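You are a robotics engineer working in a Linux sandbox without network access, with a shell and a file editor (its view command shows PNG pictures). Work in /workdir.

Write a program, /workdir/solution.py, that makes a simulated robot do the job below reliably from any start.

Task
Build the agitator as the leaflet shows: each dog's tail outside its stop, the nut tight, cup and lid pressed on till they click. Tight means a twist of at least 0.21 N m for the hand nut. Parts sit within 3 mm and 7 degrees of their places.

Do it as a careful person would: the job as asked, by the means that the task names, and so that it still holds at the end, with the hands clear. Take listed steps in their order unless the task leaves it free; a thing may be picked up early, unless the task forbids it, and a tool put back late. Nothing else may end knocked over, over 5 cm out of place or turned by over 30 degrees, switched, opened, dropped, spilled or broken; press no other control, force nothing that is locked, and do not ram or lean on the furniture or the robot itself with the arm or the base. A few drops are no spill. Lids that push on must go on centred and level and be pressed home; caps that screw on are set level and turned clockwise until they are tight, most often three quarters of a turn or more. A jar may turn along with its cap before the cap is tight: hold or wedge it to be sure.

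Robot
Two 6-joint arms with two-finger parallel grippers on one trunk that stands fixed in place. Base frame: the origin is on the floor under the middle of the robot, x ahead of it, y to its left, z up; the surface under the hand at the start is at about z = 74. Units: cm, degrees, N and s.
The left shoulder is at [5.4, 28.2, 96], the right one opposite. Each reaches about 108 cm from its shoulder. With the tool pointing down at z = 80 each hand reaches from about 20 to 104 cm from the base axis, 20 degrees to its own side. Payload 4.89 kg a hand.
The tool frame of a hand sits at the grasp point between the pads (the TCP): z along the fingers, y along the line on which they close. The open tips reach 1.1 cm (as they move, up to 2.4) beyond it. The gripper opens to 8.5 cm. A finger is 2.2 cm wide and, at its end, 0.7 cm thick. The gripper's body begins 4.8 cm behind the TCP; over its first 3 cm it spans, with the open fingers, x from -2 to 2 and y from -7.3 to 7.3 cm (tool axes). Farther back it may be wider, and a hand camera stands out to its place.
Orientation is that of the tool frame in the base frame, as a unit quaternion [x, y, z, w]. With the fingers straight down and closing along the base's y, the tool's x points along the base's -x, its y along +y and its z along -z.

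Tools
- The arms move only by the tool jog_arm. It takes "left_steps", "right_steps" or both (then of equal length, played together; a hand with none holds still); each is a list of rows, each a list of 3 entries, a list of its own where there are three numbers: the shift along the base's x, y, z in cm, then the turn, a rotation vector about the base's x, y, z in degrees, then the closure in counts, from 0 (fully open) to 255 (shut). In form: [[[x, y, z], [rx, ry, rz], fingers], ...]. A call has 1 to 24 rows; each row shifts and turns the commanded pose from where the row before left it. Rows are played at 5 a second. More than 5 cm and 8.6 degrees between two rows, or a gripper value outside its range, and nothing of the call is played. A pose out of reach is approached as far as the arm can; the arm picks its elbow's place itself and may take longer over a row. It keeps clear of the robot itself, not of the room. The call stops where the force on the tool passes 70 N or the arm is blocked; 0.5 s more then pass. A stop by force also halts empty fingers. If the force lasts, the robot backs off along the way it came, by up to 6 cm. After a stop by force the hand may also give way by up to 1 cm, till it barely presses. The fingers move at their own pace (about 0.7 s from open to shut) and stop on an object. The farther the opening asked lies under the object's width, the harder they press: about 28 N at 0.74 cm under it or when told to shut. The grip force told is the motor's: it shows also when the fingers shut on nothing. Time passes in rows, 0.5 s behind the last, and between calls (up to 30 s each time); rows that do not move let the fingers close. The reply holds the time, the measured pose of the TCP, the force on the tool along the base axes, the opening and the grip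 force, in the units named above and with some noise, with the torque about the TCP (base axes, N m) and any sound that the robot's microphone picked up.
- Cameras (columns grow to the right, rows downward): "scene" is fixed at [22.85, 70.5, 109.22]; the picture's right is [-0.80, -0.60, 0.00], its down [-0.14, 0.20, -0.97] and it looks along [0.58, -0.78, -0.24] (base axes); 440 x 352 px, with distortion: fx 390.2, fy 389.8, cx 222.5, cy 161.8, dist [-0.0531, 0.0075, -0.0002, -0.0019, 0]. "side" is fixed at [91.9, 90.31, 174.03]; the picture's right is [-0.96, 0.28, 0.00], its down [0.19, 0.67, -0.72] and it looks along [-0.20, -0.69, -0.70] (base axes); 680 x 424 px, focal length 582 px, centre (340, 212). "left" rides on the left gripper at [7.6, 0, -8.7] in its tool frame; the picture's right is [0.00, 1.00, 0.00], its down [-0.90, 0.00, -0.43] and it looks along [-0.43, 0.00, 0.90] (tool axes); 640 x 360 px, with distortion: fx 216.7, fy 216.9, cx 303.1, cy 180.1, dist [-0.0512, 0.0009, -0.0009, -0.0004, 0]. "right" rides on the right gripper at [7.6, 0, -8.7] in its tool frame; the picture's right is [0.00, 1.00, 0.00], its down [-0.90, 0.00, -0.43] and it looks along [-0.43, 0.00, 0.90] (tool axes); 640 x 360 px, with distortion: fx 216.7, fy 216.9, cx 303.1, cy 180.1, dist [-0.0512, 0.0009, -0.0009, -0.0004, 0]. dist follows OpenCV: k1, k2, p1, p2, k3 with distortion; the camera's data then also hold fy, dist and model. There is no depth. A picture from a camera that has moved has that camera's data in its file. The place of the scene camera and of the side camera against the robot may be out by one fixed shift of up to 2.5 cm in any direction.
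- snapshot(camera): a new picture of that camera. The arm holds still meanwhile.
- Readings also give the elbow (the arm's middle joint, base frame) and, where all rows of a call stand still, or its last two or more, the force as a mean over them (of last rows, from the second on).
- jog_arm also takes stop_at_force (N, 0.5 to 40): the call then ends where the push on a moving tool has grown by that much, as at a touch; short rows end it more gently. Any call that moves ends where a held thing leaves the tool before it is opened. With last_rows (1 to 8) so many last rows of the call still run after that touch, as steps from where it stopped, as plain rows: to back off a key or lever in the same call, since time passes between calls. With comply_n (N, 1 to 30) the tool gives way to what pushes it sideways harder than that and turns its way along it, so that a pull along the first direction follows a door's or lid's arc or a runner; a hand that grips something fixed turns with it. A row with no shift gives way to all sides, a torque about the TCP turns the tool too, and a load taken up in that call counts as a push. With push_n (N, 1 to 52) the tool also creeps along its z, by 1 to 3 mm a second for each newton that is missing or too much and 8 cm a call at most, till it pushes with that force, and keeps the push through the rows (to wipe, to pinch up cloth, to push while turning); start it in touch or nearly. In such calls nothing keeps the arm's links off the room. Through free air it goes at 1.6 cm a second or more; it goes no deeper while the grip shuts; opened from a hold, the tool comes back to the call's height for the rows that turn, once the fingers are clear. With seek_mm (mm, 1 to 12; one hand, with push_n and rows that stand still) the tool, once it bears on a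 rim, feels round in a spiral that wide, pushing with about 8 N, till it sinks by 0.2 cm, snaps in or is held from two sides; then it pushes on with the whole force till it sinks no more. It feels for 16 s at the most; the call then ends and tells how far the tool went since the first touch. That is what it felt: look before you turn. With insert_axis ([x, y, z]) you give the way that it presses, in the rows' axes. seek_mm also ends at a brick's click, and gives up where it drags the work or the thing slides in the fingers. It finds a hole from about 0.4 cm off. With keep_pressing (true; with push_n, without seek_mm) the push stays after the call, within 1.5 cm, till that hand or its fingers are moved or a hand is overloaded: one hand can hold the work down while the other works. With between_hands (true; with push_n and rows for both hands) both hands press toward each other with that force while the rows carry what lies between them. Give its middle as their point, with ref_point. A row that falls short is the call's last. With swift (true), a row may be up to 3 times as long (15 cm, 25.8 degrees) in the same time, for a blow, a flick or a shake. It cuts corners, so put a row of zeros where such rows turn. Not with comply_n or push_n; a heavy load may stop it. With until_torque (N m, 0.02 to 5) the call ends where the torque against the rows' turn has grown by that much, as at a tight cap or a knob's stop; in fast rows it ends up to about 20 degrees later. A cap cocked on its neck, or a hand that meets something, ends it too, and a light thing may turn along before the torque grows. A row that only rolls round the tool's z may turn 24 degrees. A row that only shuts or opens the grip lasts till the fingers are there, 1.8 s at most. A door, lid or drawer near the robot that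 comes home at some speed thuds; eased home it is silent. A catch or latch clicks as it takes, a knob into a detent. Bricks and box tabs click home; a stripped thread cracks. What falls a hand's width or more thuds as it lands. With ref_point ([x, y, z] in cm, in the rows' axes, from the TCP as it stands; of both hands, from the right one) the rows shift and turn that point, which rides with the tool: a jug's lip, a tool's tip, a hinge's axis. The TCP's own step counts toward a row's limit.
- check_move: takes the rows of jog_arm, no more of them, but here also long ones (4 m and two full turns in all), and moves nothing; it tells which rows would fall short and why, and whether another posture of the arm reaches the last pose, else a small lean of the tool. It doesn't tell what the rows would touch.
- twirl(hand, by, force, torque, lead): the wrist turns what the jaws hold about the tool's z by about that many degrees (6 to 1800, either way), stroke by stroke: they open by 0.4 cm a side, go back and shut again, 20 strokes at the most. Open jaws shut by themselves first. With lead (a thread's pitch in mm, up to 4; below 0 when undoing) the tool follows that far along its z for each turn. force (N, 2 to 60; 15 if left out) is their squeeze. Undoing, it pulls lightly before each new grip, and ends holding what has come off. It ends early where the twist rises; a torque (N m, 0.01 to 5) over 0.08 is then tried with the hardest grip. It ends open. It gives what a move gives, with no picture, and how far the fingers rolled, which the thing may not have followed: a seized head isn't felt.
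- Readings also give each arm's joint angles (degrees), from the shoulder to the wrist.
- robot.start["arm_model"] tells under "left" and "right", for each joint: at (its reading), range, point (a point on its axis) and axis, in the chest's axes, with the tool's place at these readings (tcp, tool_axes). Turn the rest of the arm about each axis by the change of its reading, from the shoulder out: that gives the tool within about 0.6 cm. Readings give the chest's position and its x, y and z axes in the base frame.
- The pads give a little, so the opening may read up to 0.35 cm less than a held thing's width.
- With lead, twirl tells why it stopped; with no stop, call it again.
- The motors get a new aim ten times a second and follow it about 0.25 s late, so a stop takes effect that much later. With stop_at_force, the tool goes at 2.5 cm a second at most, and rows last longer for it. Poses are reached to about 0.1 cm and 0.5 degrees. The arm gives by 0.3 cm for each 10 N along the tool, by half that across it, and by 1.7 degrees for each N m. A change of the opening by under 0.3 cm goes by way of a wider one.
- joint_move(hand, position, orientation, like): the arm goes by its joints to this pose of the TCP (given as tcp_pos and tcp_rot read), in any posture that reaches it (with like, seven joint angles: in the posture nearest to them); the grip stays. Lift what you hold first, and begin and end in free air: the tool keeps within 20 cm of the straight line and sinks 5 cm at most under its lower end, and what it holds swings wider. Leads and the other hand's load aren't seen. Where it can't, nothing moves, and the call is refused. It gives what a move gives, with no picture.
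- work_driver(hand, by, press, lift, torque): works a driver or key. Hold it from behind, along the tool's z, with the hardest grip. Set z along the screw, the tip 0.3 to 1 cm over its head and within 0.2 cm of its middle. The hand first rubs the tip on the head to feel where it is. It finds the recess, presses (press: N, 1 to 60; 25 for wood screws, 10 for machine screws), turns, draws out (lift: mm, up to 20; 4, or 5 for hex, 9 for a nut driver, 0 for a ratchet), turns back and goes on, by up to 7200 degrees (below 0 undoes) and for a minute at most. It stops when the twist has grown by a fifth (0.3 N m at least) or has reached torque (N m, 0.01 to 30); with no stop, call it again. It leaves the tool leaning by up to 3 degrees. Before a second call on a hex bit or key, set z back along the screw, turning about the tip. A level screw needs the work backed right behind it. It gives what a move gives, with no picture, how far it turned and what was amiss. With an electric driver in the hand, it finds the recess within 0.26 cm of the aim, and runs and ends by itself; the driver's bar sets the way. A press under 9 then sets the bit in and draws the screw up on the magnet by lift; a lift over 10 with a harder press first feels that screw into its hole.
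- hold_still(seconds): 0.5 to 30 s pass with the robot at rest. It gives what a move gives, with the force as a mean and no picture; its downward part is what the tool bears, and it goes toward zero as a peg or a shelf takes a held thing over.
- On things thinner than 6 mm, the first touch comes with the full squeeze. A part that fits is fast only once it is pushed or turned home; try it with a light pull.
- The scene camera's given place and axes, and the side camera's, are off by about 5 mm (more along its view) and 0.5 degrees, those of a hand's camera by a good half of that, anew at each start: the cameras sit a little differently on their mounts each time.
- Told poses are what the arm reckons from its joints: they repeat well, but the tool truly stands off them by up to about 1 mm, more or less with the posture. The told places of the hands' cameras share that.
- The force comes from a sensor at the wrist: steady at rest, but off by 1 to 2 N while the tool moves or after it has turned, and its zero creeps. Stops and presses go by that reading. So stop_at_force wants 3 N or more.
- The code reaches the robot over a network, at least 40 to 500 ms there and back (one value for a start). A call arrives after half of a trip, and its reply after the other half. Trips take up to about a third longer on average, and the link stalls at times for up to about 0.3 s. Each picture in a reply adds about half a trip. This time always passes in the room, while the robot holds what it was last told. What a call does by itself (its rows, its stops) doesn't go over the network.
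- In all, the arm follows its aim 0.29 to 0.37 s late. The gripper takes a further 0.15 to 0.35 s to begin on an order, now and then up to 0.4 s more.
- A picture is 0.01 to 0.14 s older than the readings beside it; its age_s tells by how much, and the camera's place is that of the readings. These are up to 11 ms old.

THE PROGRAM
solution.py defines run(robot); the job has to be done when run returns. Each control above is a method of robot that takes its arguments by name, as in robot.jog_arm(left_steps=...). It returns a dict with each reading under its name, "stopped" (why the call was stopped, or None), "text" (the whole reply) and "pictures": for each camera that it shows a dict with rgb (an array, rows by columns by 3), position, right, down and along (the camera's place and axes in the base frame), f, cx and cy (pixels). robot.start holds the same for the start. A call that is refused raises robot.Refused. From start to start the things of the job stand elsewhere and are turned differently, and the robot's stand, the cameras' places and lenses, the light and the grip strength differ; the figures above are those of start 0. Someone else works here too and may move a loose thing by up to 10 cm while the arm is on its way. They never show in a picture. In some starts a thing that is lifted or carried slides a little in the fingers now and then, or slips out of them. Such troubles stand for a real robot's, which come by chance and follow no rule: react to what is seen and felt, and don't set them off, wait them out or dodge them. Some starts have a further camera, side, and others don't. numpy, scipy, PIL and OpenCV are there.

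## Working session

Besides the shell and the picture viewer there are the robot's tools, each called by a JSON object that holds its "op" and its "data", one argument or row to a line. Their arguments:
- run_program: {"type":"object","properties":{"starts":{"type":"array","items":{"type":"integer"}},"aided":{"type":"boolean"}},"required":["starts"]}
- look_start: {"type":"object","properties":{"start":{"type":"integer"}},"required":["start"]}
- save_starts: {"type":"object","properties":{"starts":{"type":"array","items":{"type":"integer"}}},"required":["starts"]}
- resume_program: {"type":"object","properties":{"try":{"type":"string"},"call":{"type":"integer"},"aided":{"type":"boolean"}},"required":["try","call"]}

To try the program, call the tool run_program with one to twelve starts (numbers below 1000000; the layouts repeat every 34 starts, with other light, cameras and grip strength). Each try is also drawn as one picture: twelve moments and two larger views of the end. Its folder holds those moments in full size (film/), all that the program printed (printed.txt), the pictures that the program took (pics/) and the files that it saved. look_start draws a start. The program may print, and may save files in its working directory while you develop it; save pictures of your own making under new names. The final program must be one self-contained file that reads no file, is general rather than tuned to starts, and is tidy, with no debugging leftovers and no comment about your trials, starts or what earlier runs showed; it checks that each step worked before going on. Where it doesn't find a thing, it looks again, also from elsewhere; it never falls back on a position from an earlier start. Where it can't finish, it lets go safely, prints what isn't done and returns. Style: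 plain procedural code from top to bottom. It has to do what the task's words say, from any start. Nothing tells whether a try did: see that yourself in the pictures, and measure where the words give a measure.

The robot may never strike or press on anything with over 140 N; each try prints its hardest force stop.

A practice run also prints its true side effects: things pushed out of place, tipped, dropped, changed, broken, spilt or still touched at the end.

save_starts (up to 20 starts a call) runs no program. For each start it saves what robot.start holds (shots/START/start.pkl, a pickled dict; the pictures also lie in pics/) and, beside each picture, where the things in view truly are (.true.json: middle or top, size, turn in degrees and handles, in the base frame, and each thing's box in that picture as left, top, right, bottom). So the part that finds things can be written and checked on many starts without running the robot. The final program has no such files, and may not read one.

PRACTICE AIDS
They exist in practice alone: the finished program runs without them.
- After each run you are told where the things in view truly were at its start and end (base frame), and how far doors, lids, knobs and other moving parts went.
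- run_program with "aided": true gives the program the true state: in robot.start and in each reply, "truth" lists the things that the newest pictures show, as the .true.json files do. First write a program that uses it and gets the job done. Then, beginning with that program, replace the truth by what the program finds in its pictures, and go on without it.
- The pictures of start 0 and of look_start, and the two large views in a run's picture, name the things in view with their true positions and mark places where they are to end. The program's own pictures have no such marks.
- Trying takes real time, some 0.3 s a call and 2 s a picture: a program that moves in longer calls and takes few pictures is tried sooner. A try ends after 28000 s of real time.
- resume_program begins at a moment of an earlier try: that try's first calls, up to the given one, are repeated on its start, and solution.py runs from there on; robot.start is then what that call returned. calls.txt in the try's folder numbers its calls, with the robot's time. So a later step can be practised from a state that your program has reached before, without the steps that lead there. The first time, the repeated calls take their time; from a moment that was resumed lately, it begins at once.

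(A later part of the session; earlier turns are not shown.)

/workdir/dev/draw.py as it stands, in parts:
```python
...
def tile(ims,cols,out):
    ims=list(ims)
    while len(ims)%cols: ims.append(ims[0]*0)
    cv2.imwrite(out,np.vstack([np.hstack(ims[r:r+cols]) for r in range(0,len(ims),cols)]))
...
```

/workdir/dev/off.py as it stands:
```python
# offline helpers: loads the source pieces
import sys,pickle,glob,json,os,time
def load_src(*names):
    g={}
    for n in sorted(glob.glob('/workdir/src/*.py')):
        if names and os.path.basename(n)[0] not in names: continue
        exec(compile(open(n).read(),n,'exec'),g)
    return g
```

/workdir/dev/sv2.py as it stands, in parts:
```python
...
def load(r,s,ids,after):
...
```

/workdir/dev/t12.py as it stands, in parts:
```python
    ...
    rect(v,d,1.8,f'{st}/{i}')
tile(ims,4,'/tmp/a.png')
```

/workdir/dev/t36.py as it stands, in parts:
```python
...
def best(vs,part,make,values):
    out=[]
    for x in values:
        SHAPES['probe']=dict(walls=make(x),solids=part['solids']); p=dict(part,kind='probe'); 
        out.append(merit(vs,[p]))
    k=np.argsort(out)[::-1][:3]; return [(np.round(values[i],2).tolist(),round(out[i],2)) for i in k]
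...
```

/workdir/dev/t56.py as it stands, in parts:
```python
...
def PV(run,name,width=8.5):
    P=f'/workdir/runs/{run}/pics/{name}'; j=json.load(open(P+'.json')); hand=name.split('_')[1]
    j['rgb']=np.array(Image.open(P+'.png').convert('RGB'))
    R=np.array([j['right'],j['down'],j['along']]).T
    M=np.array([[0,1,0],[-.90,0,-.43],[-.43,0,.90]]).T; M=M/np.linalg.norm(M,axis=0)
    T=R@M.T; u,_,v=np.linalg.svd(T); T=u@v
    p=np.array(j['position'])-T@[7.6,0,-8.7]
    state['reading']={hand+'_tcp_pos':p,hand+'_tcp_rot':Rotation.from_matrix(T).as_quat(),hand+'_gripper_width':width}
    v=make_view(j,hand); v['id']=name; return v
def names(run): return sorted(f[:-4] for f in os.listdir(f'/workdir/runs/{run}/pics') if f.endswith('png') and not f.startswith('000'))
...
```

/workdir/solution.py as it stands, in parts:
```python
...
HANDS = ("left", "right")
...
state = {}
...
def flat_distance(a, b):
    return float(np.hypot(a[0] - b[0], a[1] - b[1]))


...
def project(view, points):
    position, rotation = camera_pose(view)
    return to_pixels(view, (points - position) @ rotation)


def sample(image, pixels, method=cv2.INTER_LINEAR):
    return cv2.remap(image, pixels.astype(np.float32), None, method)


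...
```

{"op": "run_program", "data": {
  "starts": [163,167,172,173,174,175,176,177,178,179,180,181]
}}

```text
start 163: the program ran to its end; ended at 872 s after 467 calls; force stops 0; side effects: none; picture: runs/040_start163/film.png
truly, at the start (base frame, cm): agitator base middle [78.6, -13.7, 86.8], turned -88.0 degrees; thrust ring middle [75.3, 29.0, 75.3], turned -136.0 degrees; auger middle [87.6, 13.3, 79.7], turned 90.0 degrees; dog cam middle [65.9, -55.1, 75.7], turned -34.0 degrees; drive dog middle [71.2, -45.7, 75.8], turned 123.0 degrees; drive dog middle [61.2, -33.1, 75.8], turned -24.0 degrees; drive dog middle [71.0, -35.6, 75.8], turned 53.0 degrees; drive dog middle [74.7, -54.3, 75.8], turned -98.0 degrees; retainer disc middle [67.8, 8.3, 76.0], turned 20.0 degrees; hand nut middle [72.2, 19.4, 75.7], turned 106.0 degrees; softener cup middle [82.6, -39.5, 79.1], turned -162.0 degrees; cup lid middle [83.6, -53.9, 76.1], turned -25.0 degrees
truly, at the end (base frame, cm): agitator base middle [78.6, -13.9, 86.8], turned -88.0 degrees; thrust ring middle [78.6, -13.9, 84.8], turned -160.0 degrees; auger middle [78.6, -14.0, 90.1], turned 75.0 degrees; dog cam middle [78.6, -14.0, 94.7], turned 1.0 degrees; drive dog middle [76.0, -14.6, 95.2], turned -176.0 degrees; drive dog middle [81.3, -13.3, 95.2], turned 1.0 degrees; drive dog middle [78.0, -11.3, 95.2], turned 90.0 degrees; drive dog middle [79.3, -16.7, 95.2], turned -89.0 degrees; retainer disc middle [78.7, -14.0, 96.4], turned 5.0 degrees; hand nut middle [78.6, -13.9, 98.3], turned 60.0 degrees; softener cup middle [78.6, -14.0, 98.7], turned -144.0 degrees; cup lid middle [78.6, -14.0, 103.5], turned 5.0 degrees
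The agitator is built.

start 167: the program ran to its end; ended at 1043 s after 471 calls; force stops 0; side effects: none; picture: runs/040_start167/film.png
truly, at the start (base frame, cm): agitator base middle [80.7, 2.4, 86.8], turned -90.0 degrees; thrust ring middle [78.3, 45.6, 75.3], turned 115.0 degrees; auger middle [92.7, 25.2, 79.7], turned -96.0 degrees; dog cam middle [72.3, -17.1, 75.7], turned -90.0 degrees; drive dog middle [69.2, -37.3, 75.8], turned 90.0 degrees; drive dog middle [66.7, -25.3, 75.8], turned -86.0 degrees; drive dog middle [92.8, -17.7, 75.8], turned -111.0 degrees; drive dog middle [62.9, -1.5, 75.8], turned 85.0 degrees; retainer disc middle [78.1, 28.1, 76.0], turned 144.0 degrees; hand nut middle [64.3, 30.1, 75.7], turned 45.0 degrees; softener cup middle [85.1, -24.9, 79.1], turned -179.0 degrees; cup lid middle [82.0, -39.7, 76.1], turned -30.0 degrees; leaflet middle [105.8, -20.0, 88.2], turned -90.0 degrees; agitator kit board middle [88.7, 2.4, 74.9], turned -90.0 degrees
truly, at the end (base frame, cm): agitator base middle [80.7, 2.8, 86.8], turned -92.0 degrees; thrust ring middle [80.7, 2.8, 84.8], turned 85.0 degrees; auger middle [80.6, 2.8, 90.1], turned -126.0 degrees; dog cam middle [80.6, 2.8, 94.7], turned -92.0 degrees; drive dog middle [80.1, 5.5, 95.2], turned 88.0 degrees; drive dog middle [81.1, 0.1, 95.2], turned -90.0 degrees; drive dog middle [77.8, 2.3, 95.2], turned 178.0 degrees; drive dog middle [83.3, 3.3, 95.2], turned -4.0 degrees; retainer disc middle [80.7, 2.8, 96.4], turned 126.0 degrees; hand nut middle [80.7, 2.8, 98.3], turned -3.0 degrees; softener cup middle [80.6, 2.8, 98.7], turned -177.0 degrees; cup lid middle [80.6, 2.8, 103.5], turned 0.0 degrees
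The agitator is built.

start 172: the program ran to its end; ended at 962 s after 477 calls; force stops 0; side effects: none; picture: runs/040_start172/film.png
truly, at the start (base frame, cm): agitator base middle [78.7, -6.3, 86.8], turned -91.0 degrees; thrust ring middle [79.9, 36.0, 75.3], turned 143.0 degrees; auger middle [78.6, 16.9, 79.7], turned 37.0 degrees; dog cam middle [69.6, -29.5, 75.7], turned 37.0 degrees; drive dog middle [59.7, -37.3, 75.8], turned -21.0 degrees; drive dog middle [61.1, -31.4, 75.8], turned 44.0 degrees; drive dog middle [68.1, -37.5, 75.8], turned 136.0 degrees; drive dog middle [89.5, -24.0, 75.8], turned 157.0 degrees; retainer disc middle [64.6, 23.5, 76.0], turned -76.0 degrees; hand nut middle [80.8, 27.1, 75.7], turned -25.0 degrees; softener cup middle [66.4, -47.5, 79.1], turned 75.0 degrees; cup lid middle [82.6, -43.8, 76.1], turned 11.0 degrees
truly, at the end (base frame, cm): agitator base middle [78.4, -6.2, 86.8], turned -91.0 degrees; thrust ring middle [78.4, -6.2, 84.8], turned 115.0 degrees; auger middle [78.4, -6.2, 90.1], turned 27.0 degrees; dog cam middle [78.4, -6.2, 94.7], turned -1.0 degrees; drive dog middle [81.1, -5.7, 95.2], turned -1.0 degrees; drive dog middle [77.9, -3.5, 95.2], turned 88.0 degrees; drive dog middle [78.9, -9.0, 95.2], turned -91.0 degrees; drive dog middle [75.6, -6.8, 95.2], turned 179.0 degrees; retainer disc middle [78.4, -6.3, 96.4], turned -91.0 degrees; hand nut middle [78.4, -6.2, 98.3], turned -73.0 degrees; softener cup middle [78.4, -6.2, 98.7], turned 77.0 degrees; cup lid middle [78.4, -6.2, 103.5], turned 54.0 degrees
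dog: the fingers did not get the lying dog
The agitator is built.

start 173: the program ran to its end; ended at 1142 s after 605 calls; force stops 0; side effects: none; picture: runs/040_start173/film.png
truly, at the start (base frame, cm): agitator base middle [81.0, -0.5, 86.8], turned -85.0 degrees; thrust ring middle [73.4, 22.0, 75.3], turned 10.0 degrees; auger middle [83.6, 23.9, 79.7], turned 81.0 degrees; dog cam middle [70.7, -41.6, 75.7], turned -170.0 degrees; drive dog middle [75.6, -30.1, 75.8], turned -112.0 degrees; drive dog middle [74.5, -21.1, 75.8], turned -124.0 degrees; drive dog middle [70.4, -24.8, 75.8], turned -168.0 degrees; drive dog middle [68.7, -34.8, 75.8], turned 3.0 degrees; retainer disc middle [76.1, 44.2, 76.0], turned -133.0 degrees; hand nut middle [67.3, 39.5, 75.7], turned 79.0 degrees; softener cup middle [90.0, -23.3, 79.1], turned -73.0 degrees; cup lid middle [89.0, -42.7, 76.1], turned 68.0 degrees
truly, at the end (base frame, cm): agitator base middle [80.4, -0.1, 86.8], turned -87.0 degrees; thrust ring middle [80.3, -0.1, 84.8], turned -1.0 degrees; auger middle [80.4, -0.2, 90.1], turned 69.0 degrees; dog cam middle [80.4, -0.1, 94.7], turned 179.0 degrees; drive dog middle [79.9, 2.6, 95.2], turned 88.0 degrees; drive dog middle [77.6, -0.7, 95.2], turned 179.0 degrees; drive dog middle [80.9, -2.9, 95.2], turned -92.0 degrees; drive dog middle [83.1, 0.4, 95.2], turned -2.0 degrees; retainer disc middle [80.4, -0.1, 96.4], turned -177.0 degrees; hand nut middle [80.4, -0.1, 98.3], turned -53.0 degrees; softener cup middle [80.4, -0.2, 98.7], turned -74.0 degrees; cup lid middle [80.4, -0.2, 103.5], turned 97.0 degrees
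dog: the dog slipped out of the fingers
cup: the cup slipped out of the fingers
cup: the cup slipped out of the fingers
The agitator is built.

start 174: the program ran to its end; ended at 837 s after 472 calls; force stops 0; side effects: none; picture: runs/040_start174/film.png
truly, at the start (base frame, cm): agitator base middle [80.8, 0.5, 86.8], turned -90.0 degrees; thrust ring middle [69.8, 19.1, 75.3], turned -90.0 degrees; auger middle [86.9, 20.8, 79.7], turned 26.0 degrees; dog cam middle [74.6, -23.0, 75.7], turned 34.0 degrees; drive dog middle [63.7, -37.9, 75.8], turned 42.0 degrees; drive dog middle [62.7, -14.9, 75.8], turned -14.0 degrees; drive dog middle [85.8, -30.0, 75.8], turned -122.0 degrees; drive dog middle [68.0, -35.6, 75.8], turned 0.0 degrees; retainer disc middle [87.0, 35.2, 76.0], turned -43.0 degrees; hand nut middle [75.1, 39.0, 75.7], turned -123.0 degrees; softener cup middle [86.7, -20.0, 79.1], turned -90.0 degrees; cup lid middle [80.3, -41.9, 76.1], turned 174.0 degrees
truly, at the end (base frame, cm): agitator base middle [80.6, 0.5, 86.8], turned -90.0 degrees; thrust ring middle [80.6, 0.6, 84.8], turned -95.0 degrees; auger middle [80.6, 0.5, 90.1], turned 15.0 degrees; dog cam middle [80.6, 0.5, 94.7], turned 1.0 degrees; drive dog middle [81.2, -2.2, 95.2], turned -89.0 degrees; drive dog middle [83.3, 1.1, 95.2], turned 0.0 degrees; retainer disc middle [80.5, 0.5, 96.4], turned -67.0 degrees; hand nut middle [80.6, 0.5, 98.3], turned -171.0 degrees; softener cup middle [80.6, 0.5, 98.7], turned -79.0 degrees; cup lid middle [80.6, 0.5, 103.5], turned -141.0 degrees
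The agitator is built.

start 175: the program ran to its end; ended at 1016 s after 487 calls; force stops 0; side effects: none; picture: runs/040_start175/film.png
truly, at the start (base frame, cm): agitator base middle [82.6, -15.4, 86.8], turned -90.0 degrees; thrust ring middle [84.3, 11.0, 75.3], turned 24.0 degrees; auger middle [72.2, 25.6, 79.7], turned -12.0 degrees; dog cam middle [77.8, -35.9, 75.7], turned 11.0 degrees; drive dog middle [94.1, -48.4, 75.8], turned 172.0 degrees; drive dog middle [73.2, -48.4, 75.8], turned 170.0 degrees; drive dog middle [67.6, -47.7, 75.8], turned 2.0 degrees; drive dog middle [63.8, -41.4, 75.8], turned 34.0 degrees; retainer disc middle [69.4, 10.5, 76.0], turned 89.0 degrees; hand nut middle [87.2, 4.0, 75.7], turned -78.0 degrees; softener cup middle [88.6, -35.9, 79.1], turned -90.0 degrees; cup lid middle [85.7, -51.2, 76.1], turned 77.0 degrees
truly, at the end (base frame, cm): agitator base middle [82.1, -15.2, 86.8], turned -92.0 degrees; thrust ring middle [82.1, -15.2, 84.8], turned 81.0 degrees; auger middle [82.2, -15.1, 90.1], turned -40.0 degrees; dog cam middle [82.1, -15.2, 94.7], turned -2.0 degrees; drive dog middle [79.4, -15.7, 95.2], turned 179.0 degrees; drive dog middle [82.6, -17.9, 95.2], turned -91.0 degrees; drive dog middle [84.9, -14.7, 95.2], turned -3.0 degrees; drive dog middle [81.7, -12.4, 95.2], turned 85.0 degrees; retainer disc middle [82.2, -15.2, 96.4], turned 73.0 degrees; hand nut middle [82.1, -15.2, 98.3], turned -132.0 degrees; softener cup middle [82.2, -15.1, 98.7], turned -46.0 degrees; cup lid middle [82.2, -15.1, 103.5], turned 118.0 degrees
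disc: the disc slipped out of the fingers
disc: the disc slipped out of the fingers
The agitator is built.

start 176: the program ran to its end; ended at 998 s after 424 calls; force stops 0; side effects: none; picture: runs/040_start176/film.png
truly, at the start (base frame, cm): agitator base middle [86.3, -6.4, 86.8], turned -85.0 degrees; thrust ring middle [70.5, 15.7, 75.3], turned 49.0 degrees; auger middle [95.2, 22.5, 79.7], turned -88.0 degrees; dog cam middle [79.4, -26.5, 75.7], turned -85.0 degrees; drive dog middle [76.1, -47.5, 75.8], turned -43.0 degrees; drive dog middle [98.8, -47.3, 75.8], turned 84.0 degrees; drive dog middle [70.7, -41.3, 75.8], turned 84.0 degrees; drive dog middle [68.8, -23.3, 75.8], turned 4.0 degrees; retainer disc middle [81.3, 36.0, 76.0], turned -112.0 degrees; hand nut middle [86.4, 17.2, 75.7], turned 17.0 degrees; softener cup middle [93.9, -26.3, 79.1], turned -85.0 degrees; cup lid middle [85.1, -43.4, 76.1], turned -108.0 degrees
truly, at the end (base frame, cm): agitator base middle [86.2, -6.0, 86.8], turned -86.0 degrees; thrust ring middle [86.2, -6.0, 84.8], turned 28.0 degrees; auger middle [86.2, -6.0, 90.1], turned -105.0 degrees; dog cam middle [86.3, -6.0, 94.7], turned -84.0 degrees; drive dog middle [88.9, -5.1, 95.2], turned 3.0 degrees; drive dog middle [85.4, -3.3, 95.2], turned 98.0 degrees; drive dog middle [83.7, -6.9, 95.2], turned -172.0 degrees; drive dog middle [87.2, -8.6, 95.2], turned -83.0 degrees; retainer disc middle [86.3, -6.0, 96.4], turned -154.0 degrees; hand nut middle [86.2, -6.0, 98.3], turned -37.0 degrees; softener cup middle [86.2, -6.0, 98.7], turned -73.0 degrees; cup lid middle [86.2, -6.0, 103.5], turned -82.0 degrees
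The agitator is built.

start 177: the program ran to its end; ended at 1284 s after 672 calls; force stops 0; side effects: none; picture: runs/040_start177/film.png
truly, at the start (base frame, cm): agitator base middle [83.8, -1.8, 86.8], turned -90.0 degrees; thrust ring middle [82.5, 36.1, 75.3], turned 147.0 degrees; auger middle [85.8, 23.8, 79.7], turned 93.0 degrees; dog cam middle [72.4, -42.3, 75.7], turned -73.0 degrees; drive dog middle [72.2, -21.7, 75.8], turned 140.0 degrees; drive dog middle [66.0, -20.0, 75.8], turned 9.0 degrees; drive dog middle [83.6, -45.3, 75.8], turned 117.0 degrees; drive dog middle [74.9, -30.8, 75.8], turned -68.0 degrees; retainer disc middle [70.0, 35.6, 76.0], turned -33.0 degrees; hand nut middle [75.7, 24.1, 75.7], turned -176.0 degrees; softener cup middle [89.8, -22.3, 79.1], turned -90.0 degrees; cup lid middle [89.2, -35.3, 76.1], turned -90.0 degrees
truly, at the end (base frame, cm): agitator base middle [83.3, -1.1, 86.8], turned -93.0 degrees; thrust ring middle [83.3, -1.0, 84.8], turned 178.0 degrees; auger middle [83.3, -1.1, 90.1], turned 79.0 degrees; dog cam middle [83.3, -1.1, 94.7], turned -97.0 degrees; drive dog middle [80.6, -1.3, 95.2], turned 175.0 degrees; drive dog middle [83.1, 1.7, 95.2], turned 83.0 degrees; drive dog middle [86.1, -0.8, 95.2], turned -7.0 degrees; drive dog middle [83.6, -3.8, 95.2], turned -96.0 degrees; retainer disc middle [83.3, -1.0, 96.4], turned -63.0 degrees; hand nut middle [83.3, -1.1, 98.3], turned 132.0 degrees; softener cup middle [83.3, -1.1, 98.7], turned -93.0 degrees; cup lid middle [83.3, -1.1, 103.5], turned -66.0 degrees
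dog: the dog has turned in the fingers
dog: the dog slipped out of the fingers
dog: the lying dog is out of reach
The agitator is built.

start 178: the program ran to its end; ended at 951 s after 478 calls; force stops 0; side effects: none; picture: runs/040_start178/film.png
truly, at the start (base frame, cm): agitator base middle [86.7, -7.3, 86.8], turned -87.0 degrees; thrust ring middle [89.3, 15.4, 75.3], turned 177.0 degrees; auger middle [91.8, 26.1, 79.7], turned -93.0 degrees; dog cam middle [79.3, -27.2, 75.7], turned -87.0 degrees; drive dog middle [72.4, -45.0, 75.8], turned 105.0 degrees; drive dog middle [90.4, -50.5, 75.8], turned 110.0 degrees; drive dog middle [70.7, -24.4, 75.8], turned -162.0 degrees; drive dog middle [81.7, -44.0, 75.8], turned -173.0 degrees; retainer disc middle [69.4, 21.2, 76.0], turned 84.0 degrees; hand nut middle [80.3, 29.2, 75.7], turned -160.0 degrees; softener cup middle [93.8, -27.4, 79.1], turned -87.0 degrees; cup lid middle [93.4, -39.4, 76.1], turned -166.0 degrees
truly, at the end (base frame, cm): agitator base middle [86.1, -6.8, 86.8], turned -87.0 degrees; thrust ring middle [86.0, -6.7, 84.8], turned 148.0 degrees; auger middle [86.0, -6.8, 90.1], turned -115.0 degrees; dog cam middle [86.1, -6.8, 94.7], turned -85.0 degrees; drive dog middle [86.9, -9.5, 95.2], turned -85.0 degrees; drive dog middle [85.3, -4.1, 95.2], turned 95.0 degrees; drive dog middle [83.5, -7.6, 95.2], turned -175.0 degrees; retainer disc middle [86.0, -6.8, 96.4], turned 63.0 degrees; hand nut middle [86.1, -6.8, 98.3], turned 153.0 degrees; softener cup middle [86.0, -6.8, 98.7], turned -74.0 degrees; cup lid middle [86.0, -6.8, 103.5], turned -157.0 degrees
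lid: the lid is not where it was
The agitator is built.

start 179: the program ran to its end; ended at 1252 s after 611 calls; force stops 0; side effects: none; picture: runs/040_start179/film.png
truly, at the start (base frame, cm): agitator base middle [86.3, -4.4, 86.8], turned -89.0 degrees; thrust ring middle [84.0, 28.6, 75.3], turned 104.0 degrees; auger middle [95.0, 25.2, 79.7], turned 83.0 degrees; dog cam middle [76.9, -24.4, 75.7], turned -54.0 degrees; drive dog middle [83.4, -40.0, 75.8], turned 38.0 degrees; drive dog middle [79.4, -42.9, 75.8], turned -119.0 degrees; drive dog middle [68.9, -41.9, 75.8], turned -80.0 degrees; drive dog middle [94.2, -33.3, 75.8], turned -33.0 degrees; retainer disc middle [72.1, 28.0, 76.0], turned 50.0 degrees; hand nut middle [84.4, 35.9, 75.7], turned 118.0 degrees; softener cup middle [92.7, -24.8, 79.1], turned -89.0 degrees; cup lid middle [93.9, -42.9, 76.1], turned 179.0 degrees
truly, at the end (base frame, cm): agitator base middle [86.3, -4.1, 86.8], turned -98.0 degrees; thrust ring middle [86.3, -4.2, 84.8], turned 49.0 degrees; auger middle [86.2, -4.1, 90.1], turned 54.0 degrees; dog cam middle [86.3, -4.1, 94.7], turned -98.0 degrees; drive dog middle [86.0, -1.3, 95.2], turned 82.0 degrees; drive dog middle [83.5, -4.3, 95.2], turned 172.0 degrees; drive dog middle [89.0, -3.9, 95.2], turned -8.0 degrees; retainer disc middle [86.3, -4.2, 96.4], turned -3.0 degrees; hand nut middle [86.3, -4.1, 98.3], turned 59.0 degrees; softener cup middle [86.2, -4.1, 98.7], turned -78.0 degrees; cup lid middle [86.2, -4.1, 103.5], turned -140.0 degrees
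dog: the dog slipped out of the fingers
dog: the dog slipped out of the fingers
disc: the disc slipped out of the fingers
The agitator is built.

start 180: the program ran to its end; ended at 991 s after 446 calls; force stops 0; side effects: none; picture: runs/040_start180/film.png
truly, at the start (base frame, cm): agitator base middle [81.1, -5.3, 86.8], turned -93.0 degrees; thrust ring middle [72.4, 31.3, 75.3], turned -50.0 degrees; auger middle [94.1, 15.0, 79.7], turned 120.0 degrees; dog cam middle [67.8, -24.9, 75.7], turned 16.0 degrees; drive dog middle [61.4, -38.9, 75.8], turned 88.0 degrees; drive dog middle [78.9, -25.0, 75.8], turned 166.0 degrees; drive dog middle [83.8, -36.3, 75.8], turned -149.0 degrees; drive dog middle [83.0, -47.7, 75.8], turned 176.0 degrees; retainer disc middle [92.1, 27.5, 76.0], turned 71.0 degrees; hand nut middle [75.3, 21.3, 75.7], turned 180.0 degrees; softener cup middle [87.4, -28.2, 79.1], turned 5.0 degrees; cup lid middle [73.7, -40.8, 76.1], turned 1.0 degrees
truly, at the end (base frame, cm): agitator base middle [81.3, -5.5, 86.8], turned -95.0 degrees; thrust ring middle [81.3, -5.5, 84.8], turned -71.0 degrees; auger middle [81.3, -5.6, 90.1], turned 103.0 degrees; dog cam middle [81.3, -5.5, 94.7], turned -6.0 degrees; drive dog middle [84.1, -5.3, 95.2], turned -9.0 degrees; drive dog middle [78.6, -5.8, 95.2], turned 176.0 degrees; drive dog middle [81.1, -2.7, 95.2], turned 85.0 degrees; retainer disc middle [81.3, -5.5, 96.4], turned 47.0 degrees; hand nut middle [81.3, -5.5, 98.3], turned 151.0 degrees; softener cup middle [81.3, -5.6, 98.7], turned 19.0 degrees; cup lid middle [81.3, -5.6, 103.5], turned 25.0 degrees
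The agitator is built.

start 181: the program ran to its end; ended at 1276 s after 548 calls; force stops 0; side effects: none; picture: runs/040_start181/film.png
truly, at the start (base frame, cm): agitator base middle [78.1, -1.0, 86.8], turned -89.0 degrees; thrust ring middle [83.0, 33.9, 75.3], turned 47.0 degrees; auger middle [88.9, 21.0, 79.7], turned -11.0 degrees; dog cam middle [64.4, -21.0, 75.7], turned 83.0 degrees; drive dog middle [60.7, 2.7, 75.8], turned -173.0 degrees; drive dog middle [92.1, -34.5, 75.8], turned -179.0 degrees; drive dog middle [86.9, -35.4, 75.8], turned 165.0 degrees; drive dog middle [68.7, -40.9, 75.8], turned 169.0 degrees; retainer disc middle [64.9, 32.0, 76.0], turned 171.0 degrees; hand nut middle [73.4, 40.6, 75.7], turned 98.0 degrees; softener cup middle [84.4, -26.1, 79.1], turned 90.0 degrees; cup lid middle [76.1, -41.6, 76.1], turned -86.0 degrees; agitator kit board middle [86.1, -0.9, 74.9], turned -89.0 degrees
truly, at the end (base frame, cm): agitator base middle [76.6, 8.0, 86.8], turned -89.0 degrees; thrust ring middle [76.6, 8.0, 84.8], turned 31.0 degrees; auger middle [76.5, 8.0, 90.1], turned -20.0 degrees; dog cam middle [76.6, 8.0, 94.7], turned 90.0 degrees; drive dog middle [79.3, 8.6, 95.2], turned 1.0 degrees; retainer disc middle [76.5, 8.0, 96.4], turned 169.0 degrees; hand nut middle [76.6, 8.0, 98.3], turned 27.0 degrees; softener cup middle [76.5, 8.0, 98.7], turned 111.0 degrees; cup lid middle [76.5, 8.0, 103.5], turned -55.0 degrees
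ring: the base is not where it was
dog: the dog has turned in the fingers
dog: the dog has turned in the fingers
The agitator is built.
```

```bash
cd /workdir/dev && cat > t60.py <<'E'
from t56 import *
BASE={174:(80.7,.5),178:(86.4,-7),179:(86.3,-4.3),180:(81.2,-5.4),181:(76.6,8.0),177:(83.6,-1.5)}
state.update(held=None,things=[],board=75.0,camera_error={h:np.zeros(6) for h in HANDS})
ims=[]
for s,xy in BASE.items():
    run=f'040_start{s}'; best=None
    for n in names(run):
        j=json.load(open(f'/workdir/runs/{run}/pics/{n}.json')); p=np.array(j['position'])
        if flat_distance(p,xy)>14: continue
        rgb=np.array(Image.open(f'/workdir/runs/{run}/pics/{n}.png').convert('RGB'))
        v=dict(lens=j,hand='left',pos=p,rot=np.array([j['right'],j['down'],j['along']]).T)
        x,y=np.meshgrid(np.linspace(-5.5,5.5,400),np.linspace(5.5,-5.5,400))
        im=sample(rgb,project(v,np.dstack([x+xy[0],y+xy[1],0*x+96.2])),cv2.INTER_CUBIC).astype(float)
        o=(im[...,0]-im[...,2])/(im[...,0]+im[...,2]+1); o=(o-np.median(o))>.15
        q=min(o[a,b].sum() for a,b in ((slice(140,260),slice(0,130)),(slice(140,260),slice(270,400)),(slice(0,130),slice(140,260)),(slice(270,400),slice(140,260))))
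        if q>900 and p[2]>108: best=(n,im)
    im=(255*np.clip(best[1]/np.percentile(best[1],99.5),0,1)**.8).astype(np.uint8)[...,::-1].copy()
    cv2.putText(im,f'{s} {best[0]}',(3,16),0,.55,(0,255,255),2); ims.append(im)
tile(ims,3,'/tmp/a.png')
E
python t60.py; cd ..; cmp solution.py runs/040_start181/solution.py && echo same; grep -c . solution.py; grep -nE "open\(|pickle|truth|import " solution.py; grep -n "#" solution.py | grep -v -- "-----"
```

```text
same
1585
2:import itertools
3:from collections import namedtuple
5:import cv2
6:import numpy as np
7:from scipy.spatial.transform import Rotation
114:# walls, and low walls that only count when seen from low down: (outline, top or None, bottom or None)
115:# lines: straight edges (end, end, side from which they show)
116:# solids, and bulk that the camera can see past: upright tubes (x, y, inner radius, outer radius, bottom, top)
117:# lie: for a part that has fallen over, its own kind, and how that is turned and shifted
118:# faint: how much more its edges count, since many of them lie grey on grey
769:# heading: the tool's against the part's own, None for any; ahead, aside: the part's place from the grip
770:# low: the height of the pads' lowest corner on the part; gap: how much wider than its width the fingers open
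771:# effort: how much less it is liked; slack: how far the width may be off; room: the room wanted round the gripper
797:# heights over the board of each part's underside: where it first meets its seat, where it is let go, where it ends
802:# how far back from a grasp the camera looks at the part
1025:# the round edges (radius, height) that give each kind away, in the order in which they are sought
1029:# where the hands look from, about the base: ahead, aside, heading, lean
1035:# to be safe, the wall is taken to stand this close to the base until it has been seen
1037:# from this far behind the base on lie the board's label and its far edge, which must not be taken for parts
```

View /tmp/a.png

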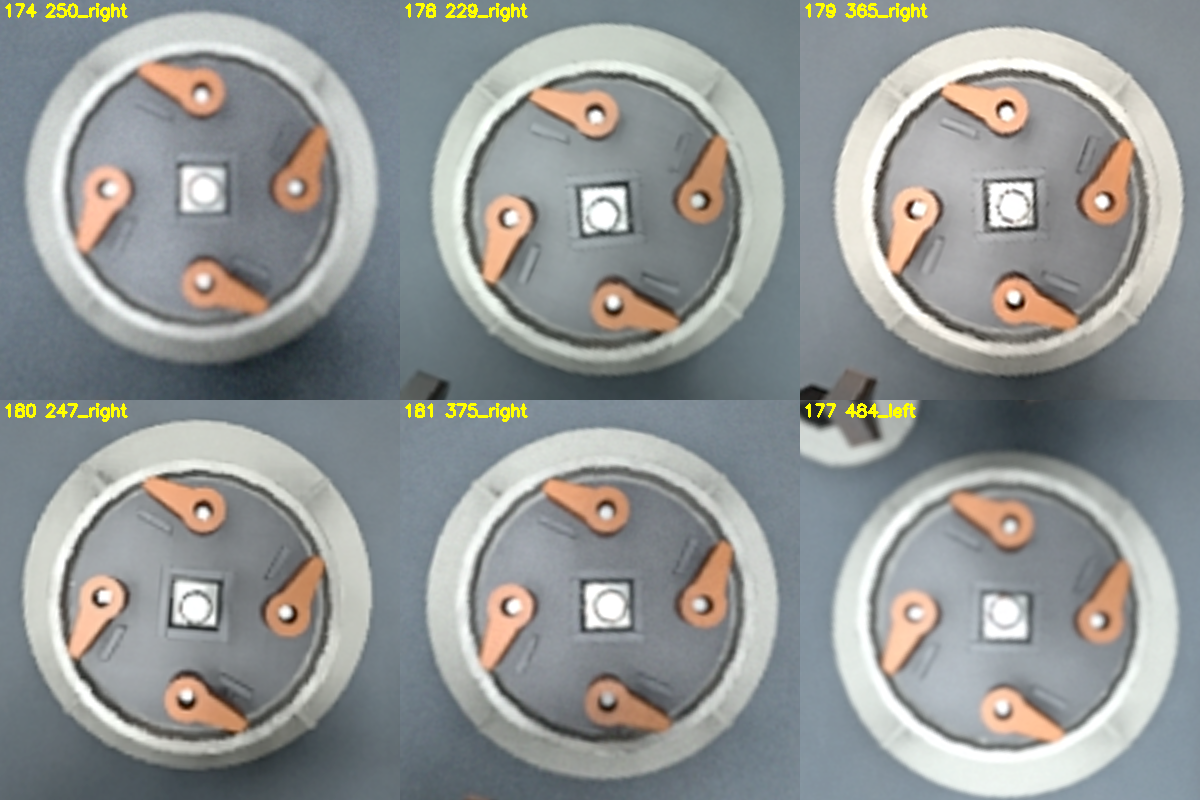

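View /workdir/runs/040_start181/film.png

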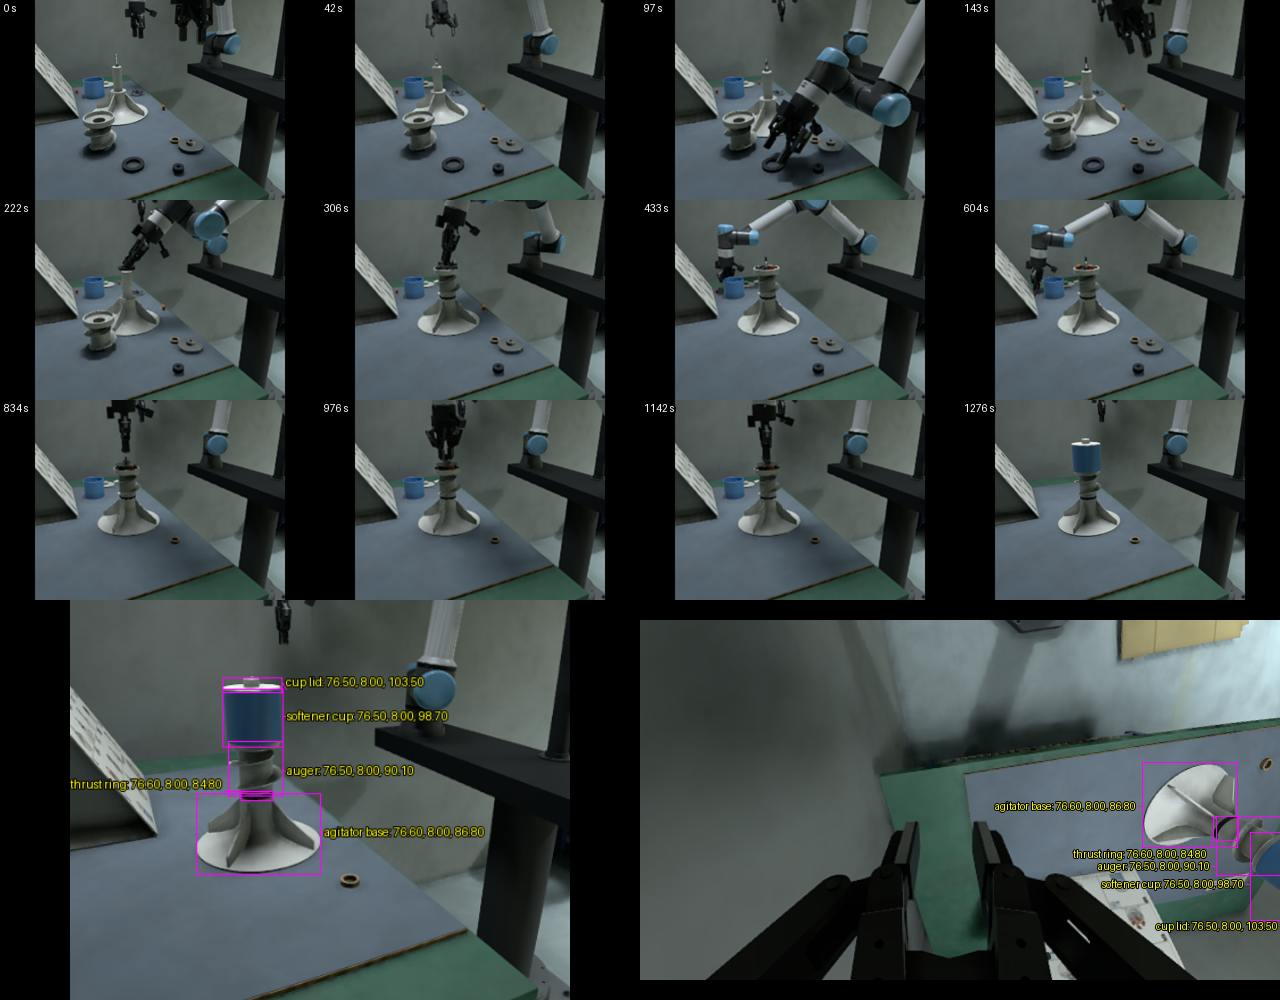

